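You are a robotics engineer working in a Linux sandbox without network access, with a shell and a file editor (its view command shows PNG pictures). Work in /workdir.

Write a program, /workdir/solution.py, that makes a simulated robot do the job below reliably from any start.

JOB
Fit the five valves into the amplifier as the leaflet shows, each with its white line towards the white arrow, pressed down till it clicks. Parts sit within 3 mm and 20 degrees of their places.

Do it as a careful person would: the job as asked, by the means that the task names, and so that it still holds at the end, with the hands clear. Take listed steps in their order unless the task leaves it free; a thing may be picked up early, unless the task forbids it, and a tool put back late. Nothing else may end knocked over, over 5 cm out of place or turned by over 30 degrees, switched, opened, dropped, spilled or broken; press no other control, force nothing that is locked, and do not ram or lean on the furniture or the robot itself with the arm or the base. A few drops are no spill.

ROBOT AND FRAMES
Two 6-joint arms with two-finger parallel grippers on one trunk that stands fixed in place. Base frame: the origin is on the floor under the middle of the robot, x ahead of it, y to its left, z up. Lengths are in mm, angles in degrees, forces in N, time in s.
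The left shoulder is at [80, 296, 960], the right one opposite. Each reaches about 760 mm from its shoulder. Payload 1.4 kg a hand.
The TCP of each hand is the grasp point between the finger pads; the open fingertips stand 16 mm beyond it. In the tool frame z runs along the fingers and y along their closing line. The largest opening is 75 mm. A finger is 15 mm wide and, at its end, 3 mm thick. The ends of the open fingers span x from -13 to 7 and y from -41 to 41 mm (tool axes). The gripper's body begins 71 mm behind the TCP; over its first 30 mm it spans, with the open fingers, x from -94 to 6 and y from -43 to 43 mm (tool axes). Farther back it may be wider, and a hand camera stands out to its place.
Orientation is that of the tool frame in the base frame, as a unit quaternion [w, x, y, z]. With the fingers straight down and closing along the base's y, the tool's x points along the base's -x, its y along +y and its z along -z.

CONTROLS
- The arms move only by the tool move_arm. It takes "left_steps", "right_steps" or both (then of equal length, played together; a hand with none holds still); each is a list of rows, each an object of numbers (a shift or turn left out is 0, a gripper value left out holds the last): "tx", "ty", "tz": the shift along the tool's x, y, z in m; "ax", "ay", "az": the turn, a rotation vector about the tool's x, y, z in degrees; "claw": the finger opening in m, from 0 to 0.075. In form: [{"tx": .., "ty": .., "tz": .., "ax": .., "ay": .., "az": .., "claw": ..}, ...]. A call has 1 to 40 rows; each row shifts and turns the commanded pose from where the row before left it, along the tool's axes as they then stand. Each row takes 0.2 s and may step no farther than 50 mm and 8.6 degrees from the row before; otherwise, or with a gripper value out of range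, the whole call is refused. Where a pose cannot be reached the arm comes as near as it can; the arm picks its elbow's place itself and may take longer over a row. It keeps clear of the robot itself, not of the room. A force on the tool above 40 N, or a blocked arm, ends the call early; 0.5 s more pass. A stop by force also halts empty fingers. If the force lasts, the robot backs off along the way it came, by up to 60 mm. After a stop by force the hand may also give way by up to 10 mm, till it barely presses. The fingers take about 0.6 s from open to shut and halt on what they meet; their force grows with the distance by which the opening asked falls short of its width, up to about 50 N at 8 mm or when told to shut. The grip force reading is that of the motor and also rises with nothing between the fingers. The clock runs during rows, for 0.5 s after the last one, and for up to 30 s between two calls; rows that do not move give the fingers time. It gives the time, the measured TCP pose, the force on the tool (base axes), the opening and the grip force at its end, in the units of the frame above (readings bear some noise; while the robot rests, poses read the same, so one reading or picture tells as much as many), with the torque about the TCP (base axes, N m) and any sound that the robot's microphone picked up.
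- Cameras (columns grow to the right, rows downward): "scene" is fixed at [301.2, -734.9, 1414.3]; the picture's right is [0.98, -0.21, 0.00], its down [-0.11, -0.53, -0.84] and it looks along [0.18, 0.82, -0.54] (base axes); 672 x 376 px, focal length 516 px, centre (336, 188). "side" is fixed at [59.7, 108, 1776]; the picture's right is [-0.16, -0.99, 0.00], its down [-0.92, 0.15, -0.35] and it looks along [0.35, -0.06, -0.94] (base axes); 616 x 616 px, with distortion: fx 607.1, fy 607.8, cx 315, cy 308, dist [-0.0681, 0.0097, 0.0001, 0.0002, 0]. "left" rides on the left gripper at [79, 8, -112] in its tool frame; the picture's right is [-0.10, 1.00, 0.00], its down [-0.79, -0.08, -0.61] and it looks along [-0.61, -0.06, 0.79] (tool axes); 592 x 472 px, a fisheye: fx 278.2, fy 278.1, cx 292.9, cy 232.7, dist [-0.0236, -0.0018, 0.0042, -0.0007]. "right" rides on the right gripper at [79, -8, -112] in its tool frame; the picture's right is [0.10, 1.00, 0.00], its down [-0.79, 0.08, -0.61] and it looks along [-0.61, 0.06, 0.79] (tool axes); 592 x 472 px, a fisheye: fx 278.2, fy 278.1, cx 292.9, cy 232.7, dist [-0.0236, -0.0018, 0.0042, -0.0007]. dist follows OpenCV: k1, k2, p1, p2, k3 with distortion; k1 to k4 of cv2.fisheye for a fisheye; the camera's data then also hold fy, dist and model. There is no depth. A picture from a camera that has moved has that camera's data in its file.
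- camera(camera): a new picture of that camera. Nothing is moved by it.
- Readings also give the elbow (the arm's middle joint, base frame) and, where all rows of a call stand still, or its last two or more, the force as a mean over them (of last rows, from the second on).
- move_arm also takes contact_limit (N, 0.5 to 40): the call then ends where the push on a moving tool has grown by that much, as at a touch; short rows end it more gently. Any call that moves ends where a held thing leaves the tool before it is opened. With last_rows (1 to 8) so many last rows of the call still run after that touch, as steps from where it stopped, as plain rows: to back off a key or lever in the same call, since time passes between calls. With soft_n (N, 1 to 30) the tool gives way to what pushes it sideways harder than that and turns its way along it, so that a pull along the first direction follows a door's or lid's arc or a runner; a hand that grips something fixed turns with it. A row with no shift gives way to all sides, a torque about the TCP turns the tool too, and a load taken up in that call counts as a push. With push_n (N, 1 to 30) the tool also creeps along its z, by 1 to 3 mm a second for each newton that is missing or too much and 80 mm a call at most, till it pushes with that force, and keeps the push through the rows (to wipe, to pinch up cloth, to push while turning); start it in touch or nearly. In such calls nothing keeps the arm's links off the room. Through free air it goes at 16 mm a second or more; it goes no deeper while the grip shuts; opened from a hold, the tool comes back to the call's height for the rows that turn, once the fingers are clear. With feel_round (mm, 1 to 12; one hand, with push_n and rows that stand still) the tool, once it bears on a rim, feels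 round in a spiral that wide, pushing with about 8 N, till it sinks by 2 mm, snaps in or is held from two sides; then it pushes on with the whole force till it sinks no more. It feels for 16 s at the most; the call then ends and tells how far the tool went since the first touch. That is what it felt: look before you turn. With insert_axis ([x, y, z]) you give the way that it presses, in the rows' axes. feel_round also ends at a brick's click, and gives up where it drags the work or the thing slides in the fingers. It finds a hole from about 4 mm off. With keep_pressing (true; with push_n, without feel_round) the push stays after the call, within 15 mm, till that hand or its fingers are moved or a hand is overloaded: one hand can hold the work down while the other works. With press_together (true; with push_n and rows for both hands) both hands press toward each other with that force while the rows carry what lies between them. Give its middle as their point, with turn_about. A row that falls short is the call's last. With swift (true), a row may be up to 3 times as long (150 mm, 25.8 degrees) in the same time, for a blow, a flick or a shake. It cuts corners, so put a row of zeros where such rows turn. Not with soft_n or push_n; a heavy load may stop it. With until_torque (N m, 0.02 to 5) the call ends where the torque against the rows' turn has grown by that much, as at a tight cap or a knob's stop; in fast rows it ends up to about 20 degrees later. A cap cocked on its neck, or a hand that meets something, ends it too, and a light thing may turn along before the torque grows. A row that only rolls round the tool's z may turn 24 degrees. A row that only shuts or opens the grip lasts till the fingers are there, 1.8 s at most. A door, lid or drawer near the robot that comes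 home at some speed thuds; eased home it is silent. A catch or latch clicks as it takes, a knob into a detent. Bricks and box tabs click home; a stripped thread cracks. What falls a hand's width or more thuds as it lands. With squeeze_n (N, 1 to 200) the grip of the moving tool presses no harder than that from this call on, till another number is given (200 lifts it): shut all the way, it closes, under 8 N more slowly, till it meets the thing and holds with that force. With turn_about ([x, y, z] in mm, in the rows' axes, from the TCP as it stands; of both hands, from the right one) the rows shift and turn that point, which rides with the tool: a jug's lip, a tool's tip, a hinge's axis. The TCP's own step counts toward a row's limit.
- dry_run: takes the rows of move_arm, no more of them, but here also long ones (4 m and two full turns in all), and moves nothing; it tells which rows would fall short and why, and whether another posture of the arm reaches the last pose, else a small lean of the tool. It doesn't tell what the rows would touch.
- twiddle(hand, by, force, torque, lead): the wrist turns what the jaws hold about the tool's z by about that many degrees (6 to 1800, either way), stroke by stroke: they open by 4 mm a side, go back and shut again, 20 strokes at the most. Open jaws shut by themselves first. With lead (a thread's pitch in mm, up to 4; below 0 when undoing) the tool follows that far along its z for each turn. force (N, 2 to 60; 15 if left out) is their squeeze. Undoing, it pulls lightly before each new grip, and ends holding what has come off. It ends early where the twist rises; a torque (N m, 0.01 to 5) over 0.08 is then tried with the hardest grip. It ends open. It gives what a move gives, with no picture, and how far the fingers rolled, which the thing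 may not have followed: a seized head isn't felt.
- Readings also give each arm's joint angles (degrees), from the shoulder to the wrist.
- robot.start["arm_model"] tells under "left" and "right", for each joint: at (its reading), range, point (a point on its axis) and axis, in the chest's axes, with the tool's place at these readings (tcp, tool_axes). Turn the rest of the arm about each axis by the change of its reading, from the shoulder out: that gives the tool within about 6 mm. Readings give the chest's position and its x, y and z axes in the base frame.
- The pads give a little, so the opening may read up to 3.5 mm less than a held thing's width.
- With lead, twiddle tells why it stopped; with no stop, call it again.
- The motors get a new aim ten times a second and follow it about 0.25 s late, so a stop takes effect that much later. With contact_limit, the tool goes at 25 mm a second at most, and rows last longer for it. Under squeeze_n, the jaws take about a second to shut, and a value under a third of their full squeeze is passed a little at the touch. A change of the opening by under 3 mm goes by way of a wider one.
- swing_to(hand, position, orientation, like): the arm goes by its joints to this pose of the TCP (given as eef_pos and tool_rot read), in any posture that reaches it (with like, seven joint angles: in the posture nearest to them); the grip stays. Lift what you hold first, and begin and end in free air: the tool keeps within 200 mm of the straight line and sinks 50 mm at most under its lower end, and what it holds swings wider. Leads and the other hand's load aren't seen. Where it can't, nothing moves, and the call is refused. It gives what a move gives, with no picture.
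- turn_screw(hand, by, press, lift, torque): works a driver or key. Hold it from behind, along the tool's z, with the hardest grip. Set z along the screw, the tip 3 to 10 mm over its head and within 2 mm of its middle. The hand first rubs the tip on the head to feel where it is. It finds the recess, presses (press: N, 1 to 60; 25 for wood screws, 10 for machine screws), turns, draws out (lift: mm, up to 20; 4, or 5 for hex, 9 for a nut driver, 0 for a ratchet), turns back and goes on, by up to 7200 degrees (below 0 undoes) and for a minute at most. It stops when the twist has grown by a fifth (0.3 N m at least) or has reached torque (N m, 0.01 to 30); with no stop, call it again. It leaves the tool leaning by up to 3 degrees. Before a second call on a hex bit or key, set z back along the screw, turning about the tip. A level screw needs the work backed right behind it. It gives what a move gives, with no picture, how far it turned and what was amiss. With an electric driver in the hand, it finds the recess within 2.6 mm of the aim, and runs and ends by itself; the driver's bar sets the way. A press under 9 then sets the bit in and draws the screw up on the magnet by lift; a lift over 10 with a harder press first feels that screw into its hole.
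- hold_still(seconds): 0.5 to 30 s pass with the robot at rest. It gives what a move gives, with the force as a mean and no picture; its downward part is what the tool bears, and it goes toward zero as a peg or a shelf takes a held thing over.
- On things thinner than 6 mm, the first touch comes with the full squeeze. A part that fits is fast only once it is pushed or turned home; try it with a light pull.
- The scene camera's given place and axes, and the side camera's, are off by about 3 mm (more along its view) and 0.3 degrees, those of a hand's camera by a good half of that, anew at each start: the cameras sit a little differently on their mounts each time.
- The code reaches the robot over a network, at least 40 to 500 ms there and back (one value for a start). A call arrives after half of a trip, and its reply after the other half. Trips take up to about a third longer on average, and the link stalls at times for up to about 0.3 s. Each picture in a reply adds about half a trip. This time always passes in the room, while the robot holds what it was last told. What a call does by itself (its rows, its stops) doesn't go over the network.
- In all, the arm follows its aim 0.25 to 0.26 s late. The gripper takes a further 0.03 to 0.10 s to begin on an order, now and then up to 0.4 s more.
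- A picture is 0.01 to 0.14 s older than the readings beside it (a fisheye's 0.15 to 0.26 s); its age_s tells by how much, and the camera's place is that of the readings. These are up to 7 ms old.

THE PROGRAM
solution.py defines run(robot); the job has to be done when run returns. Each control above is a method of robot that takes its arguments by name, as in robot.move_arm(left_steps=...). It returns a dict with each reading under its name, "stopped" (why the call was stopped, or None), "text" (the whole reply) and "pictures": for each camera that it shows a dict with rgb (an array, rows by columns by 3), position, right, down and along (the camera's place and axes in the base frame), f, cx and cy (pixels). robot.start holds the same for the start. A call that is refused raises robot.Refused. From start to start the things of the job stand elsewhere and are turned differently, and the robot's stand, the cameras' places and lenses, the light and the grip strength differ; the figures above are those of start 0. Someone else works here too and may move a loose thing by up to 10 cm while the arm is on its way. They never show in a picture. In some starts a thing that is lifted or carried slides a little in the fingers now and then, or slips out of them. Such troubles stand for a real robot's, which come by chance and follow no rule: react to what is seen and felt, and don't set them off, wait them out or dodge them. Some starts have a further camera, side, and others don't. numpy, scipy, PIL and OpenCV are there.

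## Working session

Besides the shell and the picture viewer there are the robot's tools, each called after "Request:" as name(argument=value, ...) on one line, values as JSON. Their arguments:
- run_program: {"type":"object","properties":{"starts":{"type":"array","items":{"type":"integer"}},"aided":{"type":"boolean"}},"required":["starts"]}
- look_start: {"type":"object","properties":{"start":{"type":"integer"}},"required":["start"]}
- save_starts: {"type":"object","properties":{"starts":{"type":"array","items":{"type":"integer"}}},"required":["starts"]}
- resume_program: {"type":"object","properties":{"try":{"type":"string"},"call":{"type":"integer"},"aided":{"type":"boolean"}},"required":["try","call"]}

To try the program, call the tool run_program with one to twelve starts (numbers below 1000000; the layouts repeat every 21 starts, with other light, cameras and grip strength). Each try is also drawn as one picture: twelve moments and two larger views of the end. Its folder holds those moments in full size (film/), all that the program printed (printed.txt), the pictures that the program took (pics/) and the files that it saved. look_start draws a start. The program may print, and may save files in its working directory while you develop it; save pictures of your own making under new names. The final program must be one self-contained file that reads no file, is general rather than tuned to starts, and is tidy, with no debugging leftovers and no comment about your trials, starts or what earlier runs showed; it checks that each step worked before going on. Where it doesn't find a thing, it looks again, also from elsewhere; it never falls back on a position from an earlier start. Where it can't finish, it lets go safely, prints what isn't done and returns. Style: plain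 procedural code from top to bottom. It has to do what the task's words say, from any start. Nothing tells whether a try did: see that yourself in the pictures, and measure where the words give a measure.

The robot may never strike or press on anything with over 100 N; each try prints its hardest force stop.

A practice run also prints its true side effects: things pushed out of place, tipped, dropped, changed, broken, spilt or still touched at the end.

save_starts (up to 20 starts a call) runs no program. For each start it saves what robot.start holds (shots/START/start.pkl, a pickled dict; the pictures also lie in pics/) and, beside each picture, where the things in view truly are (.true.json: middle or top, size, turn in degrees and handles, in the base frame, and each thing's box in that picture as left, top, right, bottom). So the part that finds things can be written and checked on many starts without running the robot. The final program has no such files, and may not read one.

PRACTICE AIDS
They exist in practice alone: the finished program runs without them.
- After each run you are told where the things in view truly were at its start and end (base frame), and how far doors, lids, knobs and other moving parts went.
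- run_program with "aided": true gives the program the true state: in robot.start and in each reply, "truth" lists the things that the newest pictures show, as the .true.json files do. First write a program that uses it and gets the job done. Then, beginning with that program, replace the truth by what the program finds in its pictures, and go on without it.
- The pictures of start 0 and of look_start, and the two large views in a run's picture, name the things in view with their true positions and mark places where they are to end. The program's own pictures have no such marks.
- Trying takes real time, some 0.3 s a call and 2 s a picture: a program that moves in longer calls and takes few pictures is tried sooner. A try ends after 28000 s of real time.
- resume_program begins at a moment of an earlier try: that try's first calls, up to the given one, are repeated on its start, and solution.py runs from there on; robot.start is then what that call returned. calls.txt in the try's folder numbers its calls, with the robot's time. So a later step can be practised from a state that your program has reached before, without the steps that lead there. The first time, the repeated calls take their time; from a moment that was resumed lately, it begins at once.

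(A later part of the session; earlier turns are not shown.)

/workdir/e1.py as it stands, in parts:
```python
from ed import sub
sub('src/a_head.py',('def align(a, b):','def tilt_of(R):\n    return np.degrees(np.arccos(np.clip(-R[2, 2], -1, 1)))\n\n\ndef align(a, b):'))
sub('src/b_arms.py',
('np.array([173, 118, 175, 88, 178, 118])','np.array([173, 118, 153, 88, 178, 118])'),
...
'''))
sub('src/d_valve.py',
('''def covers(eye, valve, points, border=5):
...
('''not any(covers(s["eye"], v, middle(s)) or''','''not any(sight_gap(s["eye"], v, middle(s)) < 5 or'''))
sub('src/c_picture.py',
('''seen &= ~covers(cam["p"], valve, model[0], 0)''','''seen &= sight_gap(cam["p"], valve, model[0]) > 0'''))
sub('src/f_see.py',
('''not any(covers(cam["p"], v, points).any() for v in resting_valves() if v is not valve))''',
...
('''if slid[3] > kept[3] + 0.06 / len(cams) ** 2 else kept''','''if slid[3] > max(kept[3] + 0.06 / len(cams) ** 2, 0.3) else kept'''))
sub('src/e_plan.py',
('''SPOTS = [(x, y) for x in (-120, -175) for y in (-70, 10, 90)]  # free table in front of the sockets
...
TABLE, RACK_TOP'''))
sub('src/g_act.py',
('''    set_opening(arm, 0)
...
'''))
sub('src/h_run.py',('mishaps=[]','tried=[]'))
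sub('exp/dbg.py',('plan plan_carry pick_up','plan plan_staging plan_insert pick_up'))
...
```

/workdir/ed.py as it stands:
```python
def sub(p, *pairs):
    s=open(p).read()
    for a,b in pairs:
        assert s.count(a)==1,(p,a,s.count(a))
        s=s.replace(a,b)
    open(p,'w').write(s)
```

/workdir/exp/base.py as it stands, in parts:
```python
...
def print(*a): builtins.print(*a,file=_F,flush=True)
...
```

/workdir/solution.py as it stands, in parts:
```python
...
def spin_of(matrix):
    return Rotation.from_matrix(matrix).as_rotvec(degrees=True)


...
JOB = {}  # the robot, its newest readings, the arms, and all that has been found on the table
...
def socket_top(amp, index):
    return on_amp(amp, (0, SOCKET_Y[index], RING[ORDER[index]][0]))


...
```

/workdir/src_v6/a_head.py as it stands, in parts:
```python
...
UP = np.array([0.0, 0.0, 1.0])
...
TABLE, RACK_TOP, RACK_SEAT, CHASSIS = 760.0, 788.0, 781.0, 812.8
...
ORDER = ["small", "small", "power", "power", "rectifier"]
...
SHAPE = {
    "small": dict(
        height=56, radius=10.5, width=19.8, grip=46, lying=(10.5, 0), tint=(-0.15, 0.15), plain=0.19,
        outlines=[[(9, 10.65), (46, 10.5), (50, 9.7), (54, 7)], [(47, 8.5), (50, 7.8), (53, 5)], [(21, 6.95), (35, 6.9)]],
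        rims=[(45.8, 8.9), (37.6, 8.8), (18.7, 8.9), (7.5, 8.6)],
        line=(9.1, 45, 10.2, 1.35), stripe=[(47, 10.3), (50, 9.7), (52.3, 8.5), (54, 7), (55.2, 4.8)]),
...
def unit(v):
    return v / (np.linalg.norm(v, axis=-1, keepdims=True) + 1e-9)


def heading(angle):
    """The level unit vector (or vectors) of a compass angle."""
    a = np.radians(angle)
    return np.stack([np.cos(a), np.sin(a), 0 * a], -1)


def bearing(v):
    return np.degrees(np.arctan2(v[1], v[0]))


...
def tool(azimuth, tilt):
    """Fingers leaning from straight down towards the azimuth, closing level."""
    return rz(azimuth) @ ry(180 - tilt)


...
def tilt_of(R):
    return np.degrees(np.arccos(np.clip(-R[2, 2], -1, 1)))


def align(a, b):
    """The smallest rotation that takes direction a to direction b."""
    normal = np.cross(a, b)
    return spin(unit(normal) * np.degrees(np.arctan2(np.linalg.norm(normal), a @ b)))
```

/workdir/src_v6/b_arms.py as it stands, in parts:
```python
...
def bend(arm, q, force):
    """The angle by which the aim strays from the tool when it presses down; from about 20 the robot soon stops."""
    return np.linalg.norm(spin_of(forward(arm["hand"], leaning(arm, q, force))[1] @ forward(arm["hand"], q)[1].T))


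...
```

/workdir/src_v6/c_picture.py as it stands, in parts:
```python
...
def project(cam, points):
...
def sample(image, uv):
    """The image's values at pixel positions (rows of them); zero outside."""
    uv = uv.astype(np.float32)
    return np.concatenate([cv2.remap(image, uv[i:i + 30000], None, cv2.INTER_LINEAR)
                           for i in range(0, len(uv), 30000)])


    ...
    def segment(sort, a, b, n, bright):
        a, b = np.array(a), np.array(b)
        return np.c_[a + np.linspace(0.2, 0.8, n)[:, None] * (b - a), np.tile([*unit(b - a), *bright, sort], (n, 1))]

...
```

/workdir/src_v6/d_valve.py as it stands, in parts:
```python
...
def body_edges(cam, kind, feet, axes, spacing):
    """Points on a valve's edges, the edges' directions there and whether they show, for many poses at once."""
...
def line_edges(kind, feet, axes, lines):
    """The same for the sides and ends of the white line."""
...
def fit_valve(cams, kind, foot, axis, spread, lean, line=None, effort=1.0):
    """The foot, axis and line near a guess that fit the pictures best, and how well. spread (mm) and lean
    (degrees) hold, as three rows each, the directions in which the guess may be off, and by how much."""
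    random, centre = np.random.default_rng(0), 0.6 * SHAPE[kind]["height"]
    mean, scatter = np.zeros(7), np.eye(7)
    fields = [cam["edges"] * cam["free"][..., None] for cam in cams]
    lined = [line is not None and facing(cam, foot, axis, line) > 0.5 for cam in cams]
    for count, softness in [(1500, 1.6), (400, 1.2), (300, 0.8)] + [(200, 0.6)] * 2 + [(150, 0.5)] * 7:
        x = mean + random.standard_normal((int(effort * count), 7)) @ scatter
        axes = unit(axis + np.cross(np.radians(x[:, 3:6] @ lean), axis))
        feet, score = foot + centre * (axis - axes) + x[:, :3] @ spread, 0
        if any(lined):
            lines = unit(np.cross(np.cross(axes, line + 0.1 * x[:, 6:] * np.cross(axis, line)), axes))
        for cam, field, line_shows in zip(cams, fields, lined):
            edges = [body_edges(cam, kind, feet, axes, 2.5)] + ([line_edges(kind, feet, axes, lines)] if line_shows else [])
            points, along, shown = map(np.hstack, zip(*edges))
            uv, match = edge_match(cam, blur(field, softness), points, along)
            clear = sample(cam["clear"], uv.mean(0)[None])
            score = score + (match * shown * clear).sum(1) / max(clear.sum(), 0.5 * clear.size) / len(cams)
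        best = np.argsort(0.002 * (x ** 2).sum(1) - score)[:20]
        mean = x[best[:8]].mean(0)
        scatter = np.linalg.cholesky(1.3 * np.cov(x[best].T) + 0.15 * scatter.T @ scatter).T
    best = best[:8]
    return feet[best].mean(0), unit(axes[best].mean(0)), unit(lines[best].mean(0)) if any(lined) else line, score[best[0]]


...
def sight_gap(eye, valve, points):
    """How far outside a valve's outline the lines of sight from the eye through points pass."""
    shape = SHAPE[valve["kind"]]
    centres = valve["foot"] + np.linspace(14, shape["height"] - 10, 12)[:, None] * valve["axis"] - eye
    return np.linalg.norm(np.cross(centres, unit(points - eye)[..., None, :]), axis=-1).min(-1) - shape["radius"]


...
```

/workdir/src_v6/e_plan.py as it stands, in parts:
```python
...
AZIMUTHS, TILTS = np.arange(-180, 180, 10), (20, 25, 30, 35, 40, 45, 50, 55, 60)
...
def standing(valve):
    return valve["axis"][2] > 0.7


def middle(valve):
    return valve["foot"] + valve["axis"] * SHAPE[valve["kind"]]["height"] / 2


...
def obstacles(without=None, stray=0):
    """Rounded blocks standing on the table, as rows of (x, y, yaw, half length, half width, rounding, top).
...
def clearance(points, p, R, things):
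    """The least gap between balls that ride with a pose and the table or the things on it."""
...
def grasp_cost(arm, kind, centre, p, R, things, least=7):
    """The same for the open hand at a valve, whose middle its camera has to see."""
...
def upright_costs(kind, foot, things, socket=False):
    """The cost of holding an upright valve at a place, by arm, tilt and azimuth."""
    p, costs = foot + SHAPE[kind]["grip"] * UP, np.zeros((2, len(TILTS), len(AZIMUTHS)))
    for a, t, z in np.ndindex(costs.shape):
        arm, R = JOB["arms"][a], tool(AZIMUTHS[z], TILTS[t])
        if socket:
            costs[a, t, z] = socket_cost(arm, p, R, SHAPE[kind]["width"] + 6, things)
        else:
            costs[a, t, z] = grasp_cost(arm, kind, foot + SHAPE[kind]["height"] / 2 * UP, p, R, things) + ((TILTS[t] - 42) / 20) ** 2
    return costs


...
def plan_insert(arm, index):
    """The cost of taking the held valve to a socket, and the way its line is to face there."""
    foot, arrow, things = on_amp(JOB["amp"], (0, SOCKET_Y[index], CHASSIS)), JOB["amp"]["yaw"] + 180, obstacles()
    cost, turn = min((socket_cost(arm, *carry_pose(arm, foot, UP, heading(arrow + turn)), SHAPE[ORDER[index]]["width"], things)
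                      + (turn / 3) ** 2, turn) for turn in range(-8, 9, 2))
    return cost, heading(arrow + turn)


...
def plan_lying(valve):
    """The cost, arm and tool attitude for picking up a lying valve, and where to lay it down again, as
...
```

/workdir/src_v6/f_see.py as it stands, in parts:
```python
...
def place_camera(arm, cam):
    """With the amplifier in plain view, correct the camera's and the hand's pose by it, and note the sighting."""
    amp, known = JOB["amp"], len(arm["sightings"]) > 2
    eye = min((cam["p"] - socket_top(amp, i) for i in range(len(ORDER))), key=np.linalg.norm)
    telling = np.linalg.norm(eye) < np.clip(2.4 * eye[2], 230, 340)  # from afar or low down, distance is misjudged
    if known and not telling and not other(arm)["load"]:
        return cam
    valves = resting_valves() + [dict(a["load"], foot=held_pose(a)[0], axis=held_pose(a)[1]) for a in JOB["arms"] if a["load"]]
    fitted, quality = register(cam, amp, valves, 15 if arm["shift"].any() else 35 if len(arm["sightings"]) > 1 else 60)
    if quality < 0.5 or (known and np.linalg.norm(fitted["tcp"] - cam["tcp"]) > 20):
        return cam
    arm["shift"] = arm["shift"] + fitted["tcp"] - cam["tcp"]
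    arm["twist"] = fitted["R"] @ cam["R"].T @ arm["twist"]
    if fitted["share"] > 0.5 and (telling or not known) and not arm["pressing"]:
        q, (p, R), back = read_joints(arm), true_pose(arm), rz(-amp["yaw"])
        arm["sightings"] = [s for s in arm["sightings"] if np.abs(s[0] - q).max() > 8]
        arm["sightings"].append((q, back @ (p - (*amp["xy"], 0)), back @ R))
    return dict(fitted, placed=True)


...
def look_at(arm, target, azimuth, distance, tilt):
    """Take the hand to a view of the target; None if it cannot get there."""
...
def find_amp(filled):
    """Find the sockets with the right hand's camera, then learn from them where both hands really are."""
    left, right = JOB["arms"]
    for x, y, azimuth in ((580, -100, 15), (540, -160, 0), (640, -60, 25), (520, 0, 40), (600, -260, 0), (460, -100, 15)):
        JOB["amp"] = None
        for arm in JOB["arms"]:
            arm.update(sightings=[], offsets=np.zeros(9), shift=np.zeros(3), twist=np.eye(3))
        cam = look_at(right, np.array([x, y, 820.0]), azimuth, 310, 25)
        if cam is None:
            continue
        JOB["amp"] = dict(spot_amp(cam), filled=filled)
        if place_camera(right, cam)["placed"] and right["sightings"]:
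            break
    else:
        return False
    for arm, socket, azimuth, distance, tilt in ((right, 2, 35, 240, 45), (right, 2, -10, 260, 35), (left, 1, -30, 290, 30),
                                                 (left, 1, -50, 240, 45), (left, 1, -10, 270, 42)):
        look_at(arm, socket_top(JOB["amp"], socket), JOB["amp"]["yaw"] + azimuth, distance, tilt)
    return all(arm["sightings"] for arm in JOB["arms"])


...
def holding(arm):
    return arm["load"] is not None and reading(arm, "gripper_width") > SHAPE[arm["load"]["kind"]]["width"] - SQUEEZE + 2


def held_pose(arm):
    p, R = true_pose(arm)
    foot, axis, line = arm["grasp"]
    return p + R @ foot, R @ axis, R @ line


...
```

```bash
cd /workdir && python3 - <<'EOF'
from ed import sub
sub('src/f_see.py',
('''    if quality < 0.5 or (known and np.linalg.norm(fitted["tcp"] - cam["tcp"]) > 20):
        return cam
    arm["shift"] = arm["shift"] + fitted["tcp"] - cam["tcp"]
    arm["twist"] = fitted["R"] @ cam["R"].T @ arm["twist"]
''','''    shift, twist = fitted["tcp"] - cam["tcp"], fitted["R"] @ cam["R"].T
    # The more a fit would change a pose that is well known, the better it has to be.
    change = max(np.linalg.norm(shift) / 20, np.linalg.norm(spin_of(twist)) / 6) if known else 1
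    if change > 1 or quality < 0.4 + 0.1 * change:
        return cam
    arm.update(shift=arm["shift"] + shift, twist=twist @ arm["twist"])
'''),
('''    for arm, socket, azimuth, distance, tilt in ((right, 2, 35, 240, 45), (right, 2, -10, 260, 35), (left, 1, -30, 290, 30),
                                                 (left, 1, -50, 240, 45), (left, 1, -10, 270, 42)):
        look_at(arm, socket_top(JOB["amp"], socket), JOB["amp"]["yaw"] + azimuth, distance, tilt)
''','''    for arm, socket, views in ((right, 2, [(35, 240, 45), (-10, 260, 35), (15, 220, 25), (-25, 240, 45)]),
                               (left, 1, [(-30, 290, 30), (-50, 240, 45), (-10, 270, 42), (15, 240, 35), (-30, 210, 20)])):
        for azimuth, distance, tilt in views:
            if len(arm["sightings"]) < 3:
                look_at(arm, socket_top(JOB["amp"], socket), JOB["amp"]["yaw"] + azimuth, distance, tilt)
'''))
EOF
./build.sh; cat > lint.py <<'EOF'
import ast,re,sys
src=open('solution.py').read();t=ast.parse(src)
loads={n.id for n in ast.walk(t) if isinstance(n,ast.Name) and isinstance(n.ctx,ast.Load)}
for n in t.body:
    names=[n.name] if isinstance(n,ast.FunctionDef) else [x.id for x in ast.walk(n) if isinstance(x,ast.Name) and isinstance(x.ctx,ast.Store)] if isinstance(n,ast.Assign) else [a.asname or a.name for a in n.names] if isinstance(n,(ast.Import,ast.ImportFrom)) else []
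    for x in names:
        if x not in loads and x!='run': print('unused global',x)
    if isinstance(n,ast.FunctionDef):
        l={x.id for x in ast.walk(n) if isinstance(x,ast.Name) and isinstance(x.ctx,ast.Load)}
        for x in {x.id for x in ast.walk(n) if isinstance(x,ast.Name) and isinstance(x.ctx,ast.Store)}|{a.arg for a in ast.walk(n) if isinstance(a,ast.arg)}:
            if x not in l and x!='_': print('unused local',n.name,x)
L=[len(l) for l in src.splitlines()]
print('lines',len(L),'>120:',sum(x>120 for x in L),'>130:',sum(x>130 for x in L),'max',max(L))
print(re.findall(r'open\(|pickle|truth|print\(.{0,50}',src))
EOF
python3 lint.py; awk 'length>120{print FILENAME":"FNR": "$0}' src/*.py | cut -c5-
```

```text
1461 solution.py
lines 1461 >120: 40 >130: 11 max 138
['print("Not done: the amplifier\'s sockets were not found,', 'print("Not done: no valve is fitted in", ", ".join(f"V{i', 'print("All five valves have clicked home.")']
a_head.py:30:         outlines=[[(9, 10.65), (46, 10.5), (50, 9.7), (54, 7)], [(47, 8.5), (50, 7.8), (53, 5)], [(21, 6.95), (35, 6.9)]],
b_arms.py:180:             JOB["readings"] = JOB["robot"].swing_to(hand=arm["hand"], position=arm["aim"][0].tolist(), orientation=[w, x, y, z])
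c_picture.py:66:     cam["warmth"] -= np.median(cam["warmth"][(cam["free"] == 0) & (cam["grey"] > 20)])  # the hand itself is neutral grey
c_picture.py:95:     return np.vstack([on_amp(amp, (0, SOCKET_Y[index], z)) + (outer + 0.7) * heading(np.arange(0, 360, 30)) for z in (CHASSIS, top)])
c_picture.py:114:         rows += [segment(1, tip, left, 5, (0, -1, 0)), segment(1, tip, right, 5, (0, 1, 0)), segment(1, left, right, 3, (1, 0, 0)),
d_valve.py:78:             edges = [body_edges(cam, kind, feet, axes, 2.5)] + ([line_edges(kind, feet, axes, lines)] if line_shows else [])
d_valve.py:87:     return feet[best].mean(0), unit(axes[best].mean(0)), unit(lines[best].mean(0)) if any(lined) else line, score[best[0]]
d_valve.py:101:         shown = np.clip(((normals * unit(cam["p"] - points)).sum(2) - 0.15) / 0.3, 0, 1) * sample(cam["clear"], project(cam, points))
d_valve.py:177:                      and not any(sight_gap(s["eye"], v, middle(s)) < 5 or np.linalg.norm(middle(v) - middle(s)) < 28 for v in valves)]
d_valve.py:181:         valves.append(dict(kind=best["kind"], foot=best["foot"], axis=best["axis"], line=None, hints=0, sure=False, seated=False))
e_plan.py:36:     for thing, centre, half, top in ((JOB["rack"], (0, 0), (75, 95), RACK_TOP), (JOB["amp"], (22, 0), (62, 125), CHASSIS)):
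e_plan.py:54:             half, top = (0, valve["foot"][2] + height - 3) if standing(valve) else (height / 2 - 8, middle(valve)[2] + radius)
e_plan.py:55:             rows.append((*middle(valve)[:2], bearing(valve["axis"]), half, 0, radius + stray * (not valve["seated"]), top))
e_plan.py:113:         excess = (bend(arm, q, 15) - 14) / 3, (62 - q[2]) / 6, (-30 - aside) / 10, (aside + 5) / 10, (32 - tilt_of(R)) / 8
e_plan.py:130:             costs[a, t, z] = grasp_cost(arm, kind, foot + SHAPE[kind]["height"] / 2 * UP, p, R, things) + ((TILTS[t] - 42) / 20) ** 2
e_plan.py:136:     return [(foot, cost) for foot, cost in spots if clearance(np.array([(0, 0, 25, 0)]), foot, np.eye(3), things) > radius]
e_plan.py:177:     cost, turn = min((socket_cost(arm, *carry_pose(arm, foot, UP, heading(arrow + turn)), SHAPE[ORDER[index]]["width"], things)
e_plan.py:190:                 for foot, costs in places[1:] for turn in range(n)), key=lambda option: option[0], default=(np.inf, None, None))
e_plan.py:209:         return grasp_cost(arm, kind, np.r_[centre[:2], p[2]], p, tool(direction + flip, tilt), higher, least=6) + (tilt / 40) ** 2
e_plan.py:211:     beds = [(handling + min(max(cost(arm, foot, direction + off, 0, -30) for off in (-8, 8)) for arm in JOB["arms"]), i, direction, foot)
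e_plan.py:220:                 options += [(first + cost(arm, foot, direction, flip, tilt) + rest, arm, tool(here[1] + flip, tilt), (foot, direction))
f_see.py:22:     valves = resting_valves() + [dict(a["load"], foot=held_pose(a)[0], axis=held_pose(a)[1]) for a in JOB["arms"] if a["load"]]
f_see.py:54:     for x, y, azimuth in ((580, -100, 15), (540, -160, 0), (640, -60, 25), (520, 0, 40), (600, -260, 0), (460, -100, 15)):
f_see.py:67:                                (left, 1, [(-30, 290, 30), (-50, 240, 45), (-10, 270, 42), (15, 240, 35), (-30, 210, 20)])):
f_see.py:75:     views = (look_at(JOB["arms"][1], socket_top(JOB["amp"], 2), JOB["amp"]["yaw"] + turn, 260, 35) for turn in (15, -10, 35))
f_see.py:82:     views = [(left, 20, 230, -20), (left, 20, 430, 10), (left, -140, 430, -15), (left, -140, 230, 10), (right, -130, 40, 20)]
f_see.py:110:     shifts = np.array([a * across + b * away / tall ** 2 for a in np.arange(-reach, reach + 1, 2) for b in np.arange(-tall, tall + 1, 2)])
f_see.py:131:     return (np.linalg.norm(middle(valve) - cam["p"]) < 330 and sample(cam["clear"], project(cam, points)[None]).min() > 0.99
f_see.py:180:     foot, axis, line, score = slid if slid[3] > max(kept[3] + 0.05 + np.linalg.norm(slid[0] - foot0) / 250, 0.3) else kept
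f_see.py:194:         foot, axis, line, _ = fit_valve(cams, kind, foot, axis, views * [[1.5], [1.5], [2]], views * [[2.6], [2], [2]], line)
f_see.py:207:             foot, axis, _, score = fit_valve([cam], kind, valve["foot"], UP, np.diag((0.6, 0.6, 3)), np.eye(3), valve["line"])
g_act.py:127:     if holding(arm) and foot[2] < seat[2] - 1.5 and np.hypot(*(foot - seat)[:2]) < 3 and min(axis[2], seen @ line) > 0.98:
g_act.py:174:     return put_down(arm, resting_feet(kind, centre[None, :2], axis)[0], axis, align(swing @ held_axis, axis) @ swing @ held_line)
g_act.py:178:     """Handle a valve once: into its socket if it is due and a hand can turn it right on the way, else nearer to that."""
g_act.py:199:     direct, arrow = plan_insert(arm, index) if upright and valve["sure"] and index == JOB["amp"]["filled"] else (np.inf, None)
g_act.py:224:             lift = SHAPE[valve["kind"]]["radius"] * np.hypot(*axis[:2]) + SHAPE[valve["kind"]]["height"] * max(0, -axis[2])
h_run.py:8:         cost = upright_costs(valve["kind"], valve["foot"], obstacles(valve)).min() if standing(valve) else plan_lying(valve)[0] + 10
h_run.py:17:     near = [v for v in loose if v["kind"] != wanted["kind"] and np.linalg.norm(middle(v) - middle(wanted)) < 170 and effort(v) < np.inf]
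h_run.py:40:     JOB.update(robot=robot, readings=robot.start, amp=None, rack=None, valves=[], tried=[], clicked=False, surveyed=False)
h_run.py:41:     JOB["arms"] = [dict(hand=hand, offsets=np.zeros(9), shift=np.zeros(3), twist=np.eye(3), trim=np.array([0, -0.2, 0, -0.15, 0, 0]),
```

```bash
cd /workdir && cp solution.py /tmp/before.py && python3 - <<'EOF'
from ed import sub
def brk(path,*items):
    """(marker before which to break, indent)"""
    s=open(path).read()
    for head,tail,ind in items:
        old=head+' '+tail
        assert s.count(old)==1,(path,old,s.count(old))
        s=s.replace(old,head+'\n'+' '*ind+tail)
    open(path,'w').write(s)
brk('src/a_head.py',('(50, 7.8), (53, 5)],','[(21, 6.95)',18))
brk('src/b_arms.py',('position=arm["aim"][0].tolist(),','orientation=',52))
sub('src/c_picture.py',('''    cam["warmth"] -= np.median(cam["warmth"][(cam["free"] == 0) & (cam["grey"] > 20)])  # the hand itself is neutral grey
''','''    cam["warmth"] -= np.median(cam["warmth"][(cam["free"] == 0) & (cam["grey"] > 20)])  # the hand is neutral grey
'''))
brk('src/c_picture.py',('heading(np.arange(0, 360, 30))','for z in (CHASSIS, top)',22),('segment(1, tip, right, 5, (0, 1, 0)),','segment(1, left, right',17))
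brk('src/d_valve.py',('or np.linalg.norm(middle(v) - middle(s)) < 28','for v in valves)]',33),('axis=best["axis"],','line=None, hints=0',27))
brk('src/e_plan.py',('(75, 95), RACK_TOP),','(JOB["amp"], (22, 0)',37),('bearing(valve["axis"]), half, 0,','radius + stray',25),
 ('return [(foot, cost) for foot, cost in spots','if clearance(',12),('heading(arrow + turn)),','SHAPE[ORDER[index]]["width"]',34),
 ('for turn in range(n)),','key=lambda option: option[0], default',15),('for arm in JOB["arms"]),','i, direction, foot)',13),
 ('flip, tilt) + rest,','arm, tool(here[1] + flip',29))
brk('src/f_see.py',('axis=held_pose(a)[1])','for a in JOB["arms"] if a["load"]',33),('(640, -60, 25),','(520, 0, 40)',26),
 ('(-50, 240, 45), (-10, 270, 42),','(15, 240, 35)',42),('JOB["amp"]["yaw"] + turn, 260, 35)','for turn in',13),
 ('(left, -140, 230, 10),','(right, -130, 40, 20)',13),('b * away / tall ** 2','for a in np.arange(-reach',23),
 ('cam["p"]) < 330','and sample(',12),('views * [[1.5], [1.5], [2]],','views * [[2.6]',40),
 ('valve["foot"], UP,','np.diag((0.6, 0.6, 3))',45))
brk('src/g_act.py',('[None, :2], axis)[0], axis,','align(swing',20))
brk('src/h_run.py',('v["kind"] != wanted["kind"]','and np.linalg.norm(middle(v)',12),('valves=[], tried=[],','clicked=False',15),
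 ('twist=np.eye(3),','trim=np.array',24))
sub('src/g_act.py',('''    """Handle a valve once: into its socket if it is due and a hand can turn it right on the way, else nearer to that."""''',
'''    """Handle a valve once: into its socket if it is due and a hand can turn it right on the way, else a step nearer."""'''))
# lines that need a name or a bracket
sub('src/d_valve.py',
('''            edges = [body_edges(cam, kind, feet, axes, 2.5)] + ([line_edges(kind, feet, axes, lines)] if line_shows else [])
''','''            edges = [body_edges(cam, kind, feet, axes, 2.5)]
            if line_shows:
                edges.append(line_edges(kind, feet, axes, lines))
'''),
('''    return feet[best].mean(0), unit(axes[best].mean(0)), unit(lines[best].mean(0)) if any(lined) else line, score[best[0]]
''','''    if any(lined):
        line = unit(lines[best].mean(0))
    return feet[best].mean(0), unit(axes[best].mean(0)), line, score[best[0]]
'''),
('''        shown = np.clip(((normals * unit(cam["p"] - points)).sum(2) - 0.15) / 0.3, 0, 1) * sample(cam["clear"], project(cam, points))
''','''        squarely = (normals * unit(cam["p"] - points)).sum(2)
        shown = np.clip((squarely - 0.15) / 0.3, 0, 1) * sample(cam["clear"], project(cam, points))
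'''))
sub('src/e_plan.py',
('''            half, top = (0, valve["foot"][2] + height - 3) if standing(valve) else (height / 2 - 8, middle(valve)[2] + radius)
''','''            half = 0 if standing(valve) else height / 2 - 8
            top = valve["foot"][2] + height - 3 if standing(valve) else middle(valve)[2] + radius
'''),
('''        excess = (bend(arm, q, 15) - 14) / 3, (62 - q[2]) / 6, (-30 - aside) / 10, (aside + 5) / 10, (32 - tilt_of(R)) / 8
''','''        excess = [(bend(arm, q, 15) - 14) / 3, (62 - q[2]) / 6, (-30 - aside) / 10, (aside + 5) / 10,
                  (32 - tilt_of(R)) / 8]
'''),
('''    p, costs = foot + SHAPE[kind]["grip"] * UP, np.zeros((2, len(TILTS), len(AZIMUTHS)))
''','''    p, centre = foot + SHAPE[kind]["grip"] * UP, foot + SHAPE[kind]["height"] / 2 * UP
    costs = np.zeros((2, len(TILTS), len(AZIMUTHS)))
'''),
('''grasp_cost(arm, kind, foot + SHAPE[kind]["height"] / 2 * UP, p, R, things)''','''grasp_cost(arm, kind, centre, p, R, things)'''),
('''        return grasp_cost(arm, kind, np.r_[centre[:2], p[2]], p, tool(direction + flip, tilt), higher, least=6) + (tilt / 40) ** 2
''','''        R = tool(direction + flip, tilt)
        return grasp_cost(arm, kind, np.r_[centre[:2], p[2]], p, R, higher, least=6) + (tilt / 40) ** 2
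'''))
sub('src/f_see.py',
('''    foot, axis, line, score = slid if slid[3] > max(kept[3] + 0.05 + np.linalg.norm(slid[0] - foot0) / 250, 0.3) else kept
''','''    has_slid = slid[3] > max(kept[3] + 0.05 + np.linalg.norm(slid[0] - foot0) / 250, 0.3)
    foot, axis, line, score = slid if has_slid else kept
'''))
sub('src/g_act.py',
('''    if holding(arm) and foot[2] < seat[2] - 1.5 and np.hypot(*(foot - seat)[:2]) < 3 and min(axis[2], seen @ line) > 0.98:
''','''    entered = foot[2] < seat[2] - 1.5 and np.hypot(*(foot - seat)[:2]) < 3
    if holding(arm) and entered and min(axis[2], seen @ line) > 0.98:
'''),
('''    direct, arrow = plan_insert(arm, index) if upright and valve["sure"] and index == JOB["amp"]["filled"] else (np.inf, None)
''','''    ready = upright and valve["sure"] and index == JOB["amp"]["filled"]
    direct, arrow = plan_insert(arm, index) if ready else (np.inf, None)
'''),
('''            lift = SHAPE[valve["kind"]]["radius"] * np.hypot(*axis[:2]) + SHAPE[valve["kind"]]["height"] * max(0, -axis[2])
''','''            shape = SHAPE[valve["kind"]]
            lift = shape["radius"] * np.hypot(*axis[:2]) + shape["height"] * max(0, -axis[2])
'''))
sub('src/h_run.py',
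('''        cost = upright_costs(valve["kind"], valve["foot"], obstacles(valve)).min() if standing(valve) else plan_lying(valve)[0] + 10
''','''        if standing(valve):
            cost = upright_costs(valve["kind"], valve["foot"], obstacles(valve)).min()
        else:
            cost = plan_lying(valve)[0] + 10
'''))
s=open('src/c_picture.py').read()
if not s.startswith('\n\n'): open('src/c_picture.py','w').write('\n'+s)
EOF
./build.sh; python3 lint.py; awk 'length>120{print FILENAME":"FNR": "$0}' src/*.py | cut -c5-; grep -n -B3 -A2 '^# ------' solution.py | grep -c '^[0-9]*-$'; python3 - <<'EOF'
import ast,difflib
a=ast.unparse(ast.parse(open('/tmp/before.py').read())).splitlines();b=ast.unparse(ast.parse(open('/workdir/solution.py').read())).splitlines()
print(sum(1 for l in difflib.unified_diff(a,b,n=0,lineterm='') if l.startswith('-') and not l.startswith('---')),'statements changed')
EOF
```

```text
1504 solution.py
lines 1504 >120: 0 >130: 0 max 120
['print("Not done: the amplifier\'s sockets were not found,', 'print("Not done: no valve is fitted in", ", ".join(f"V{i', 'print("All five valves have clicked home.")']
28
14 statements changed
```

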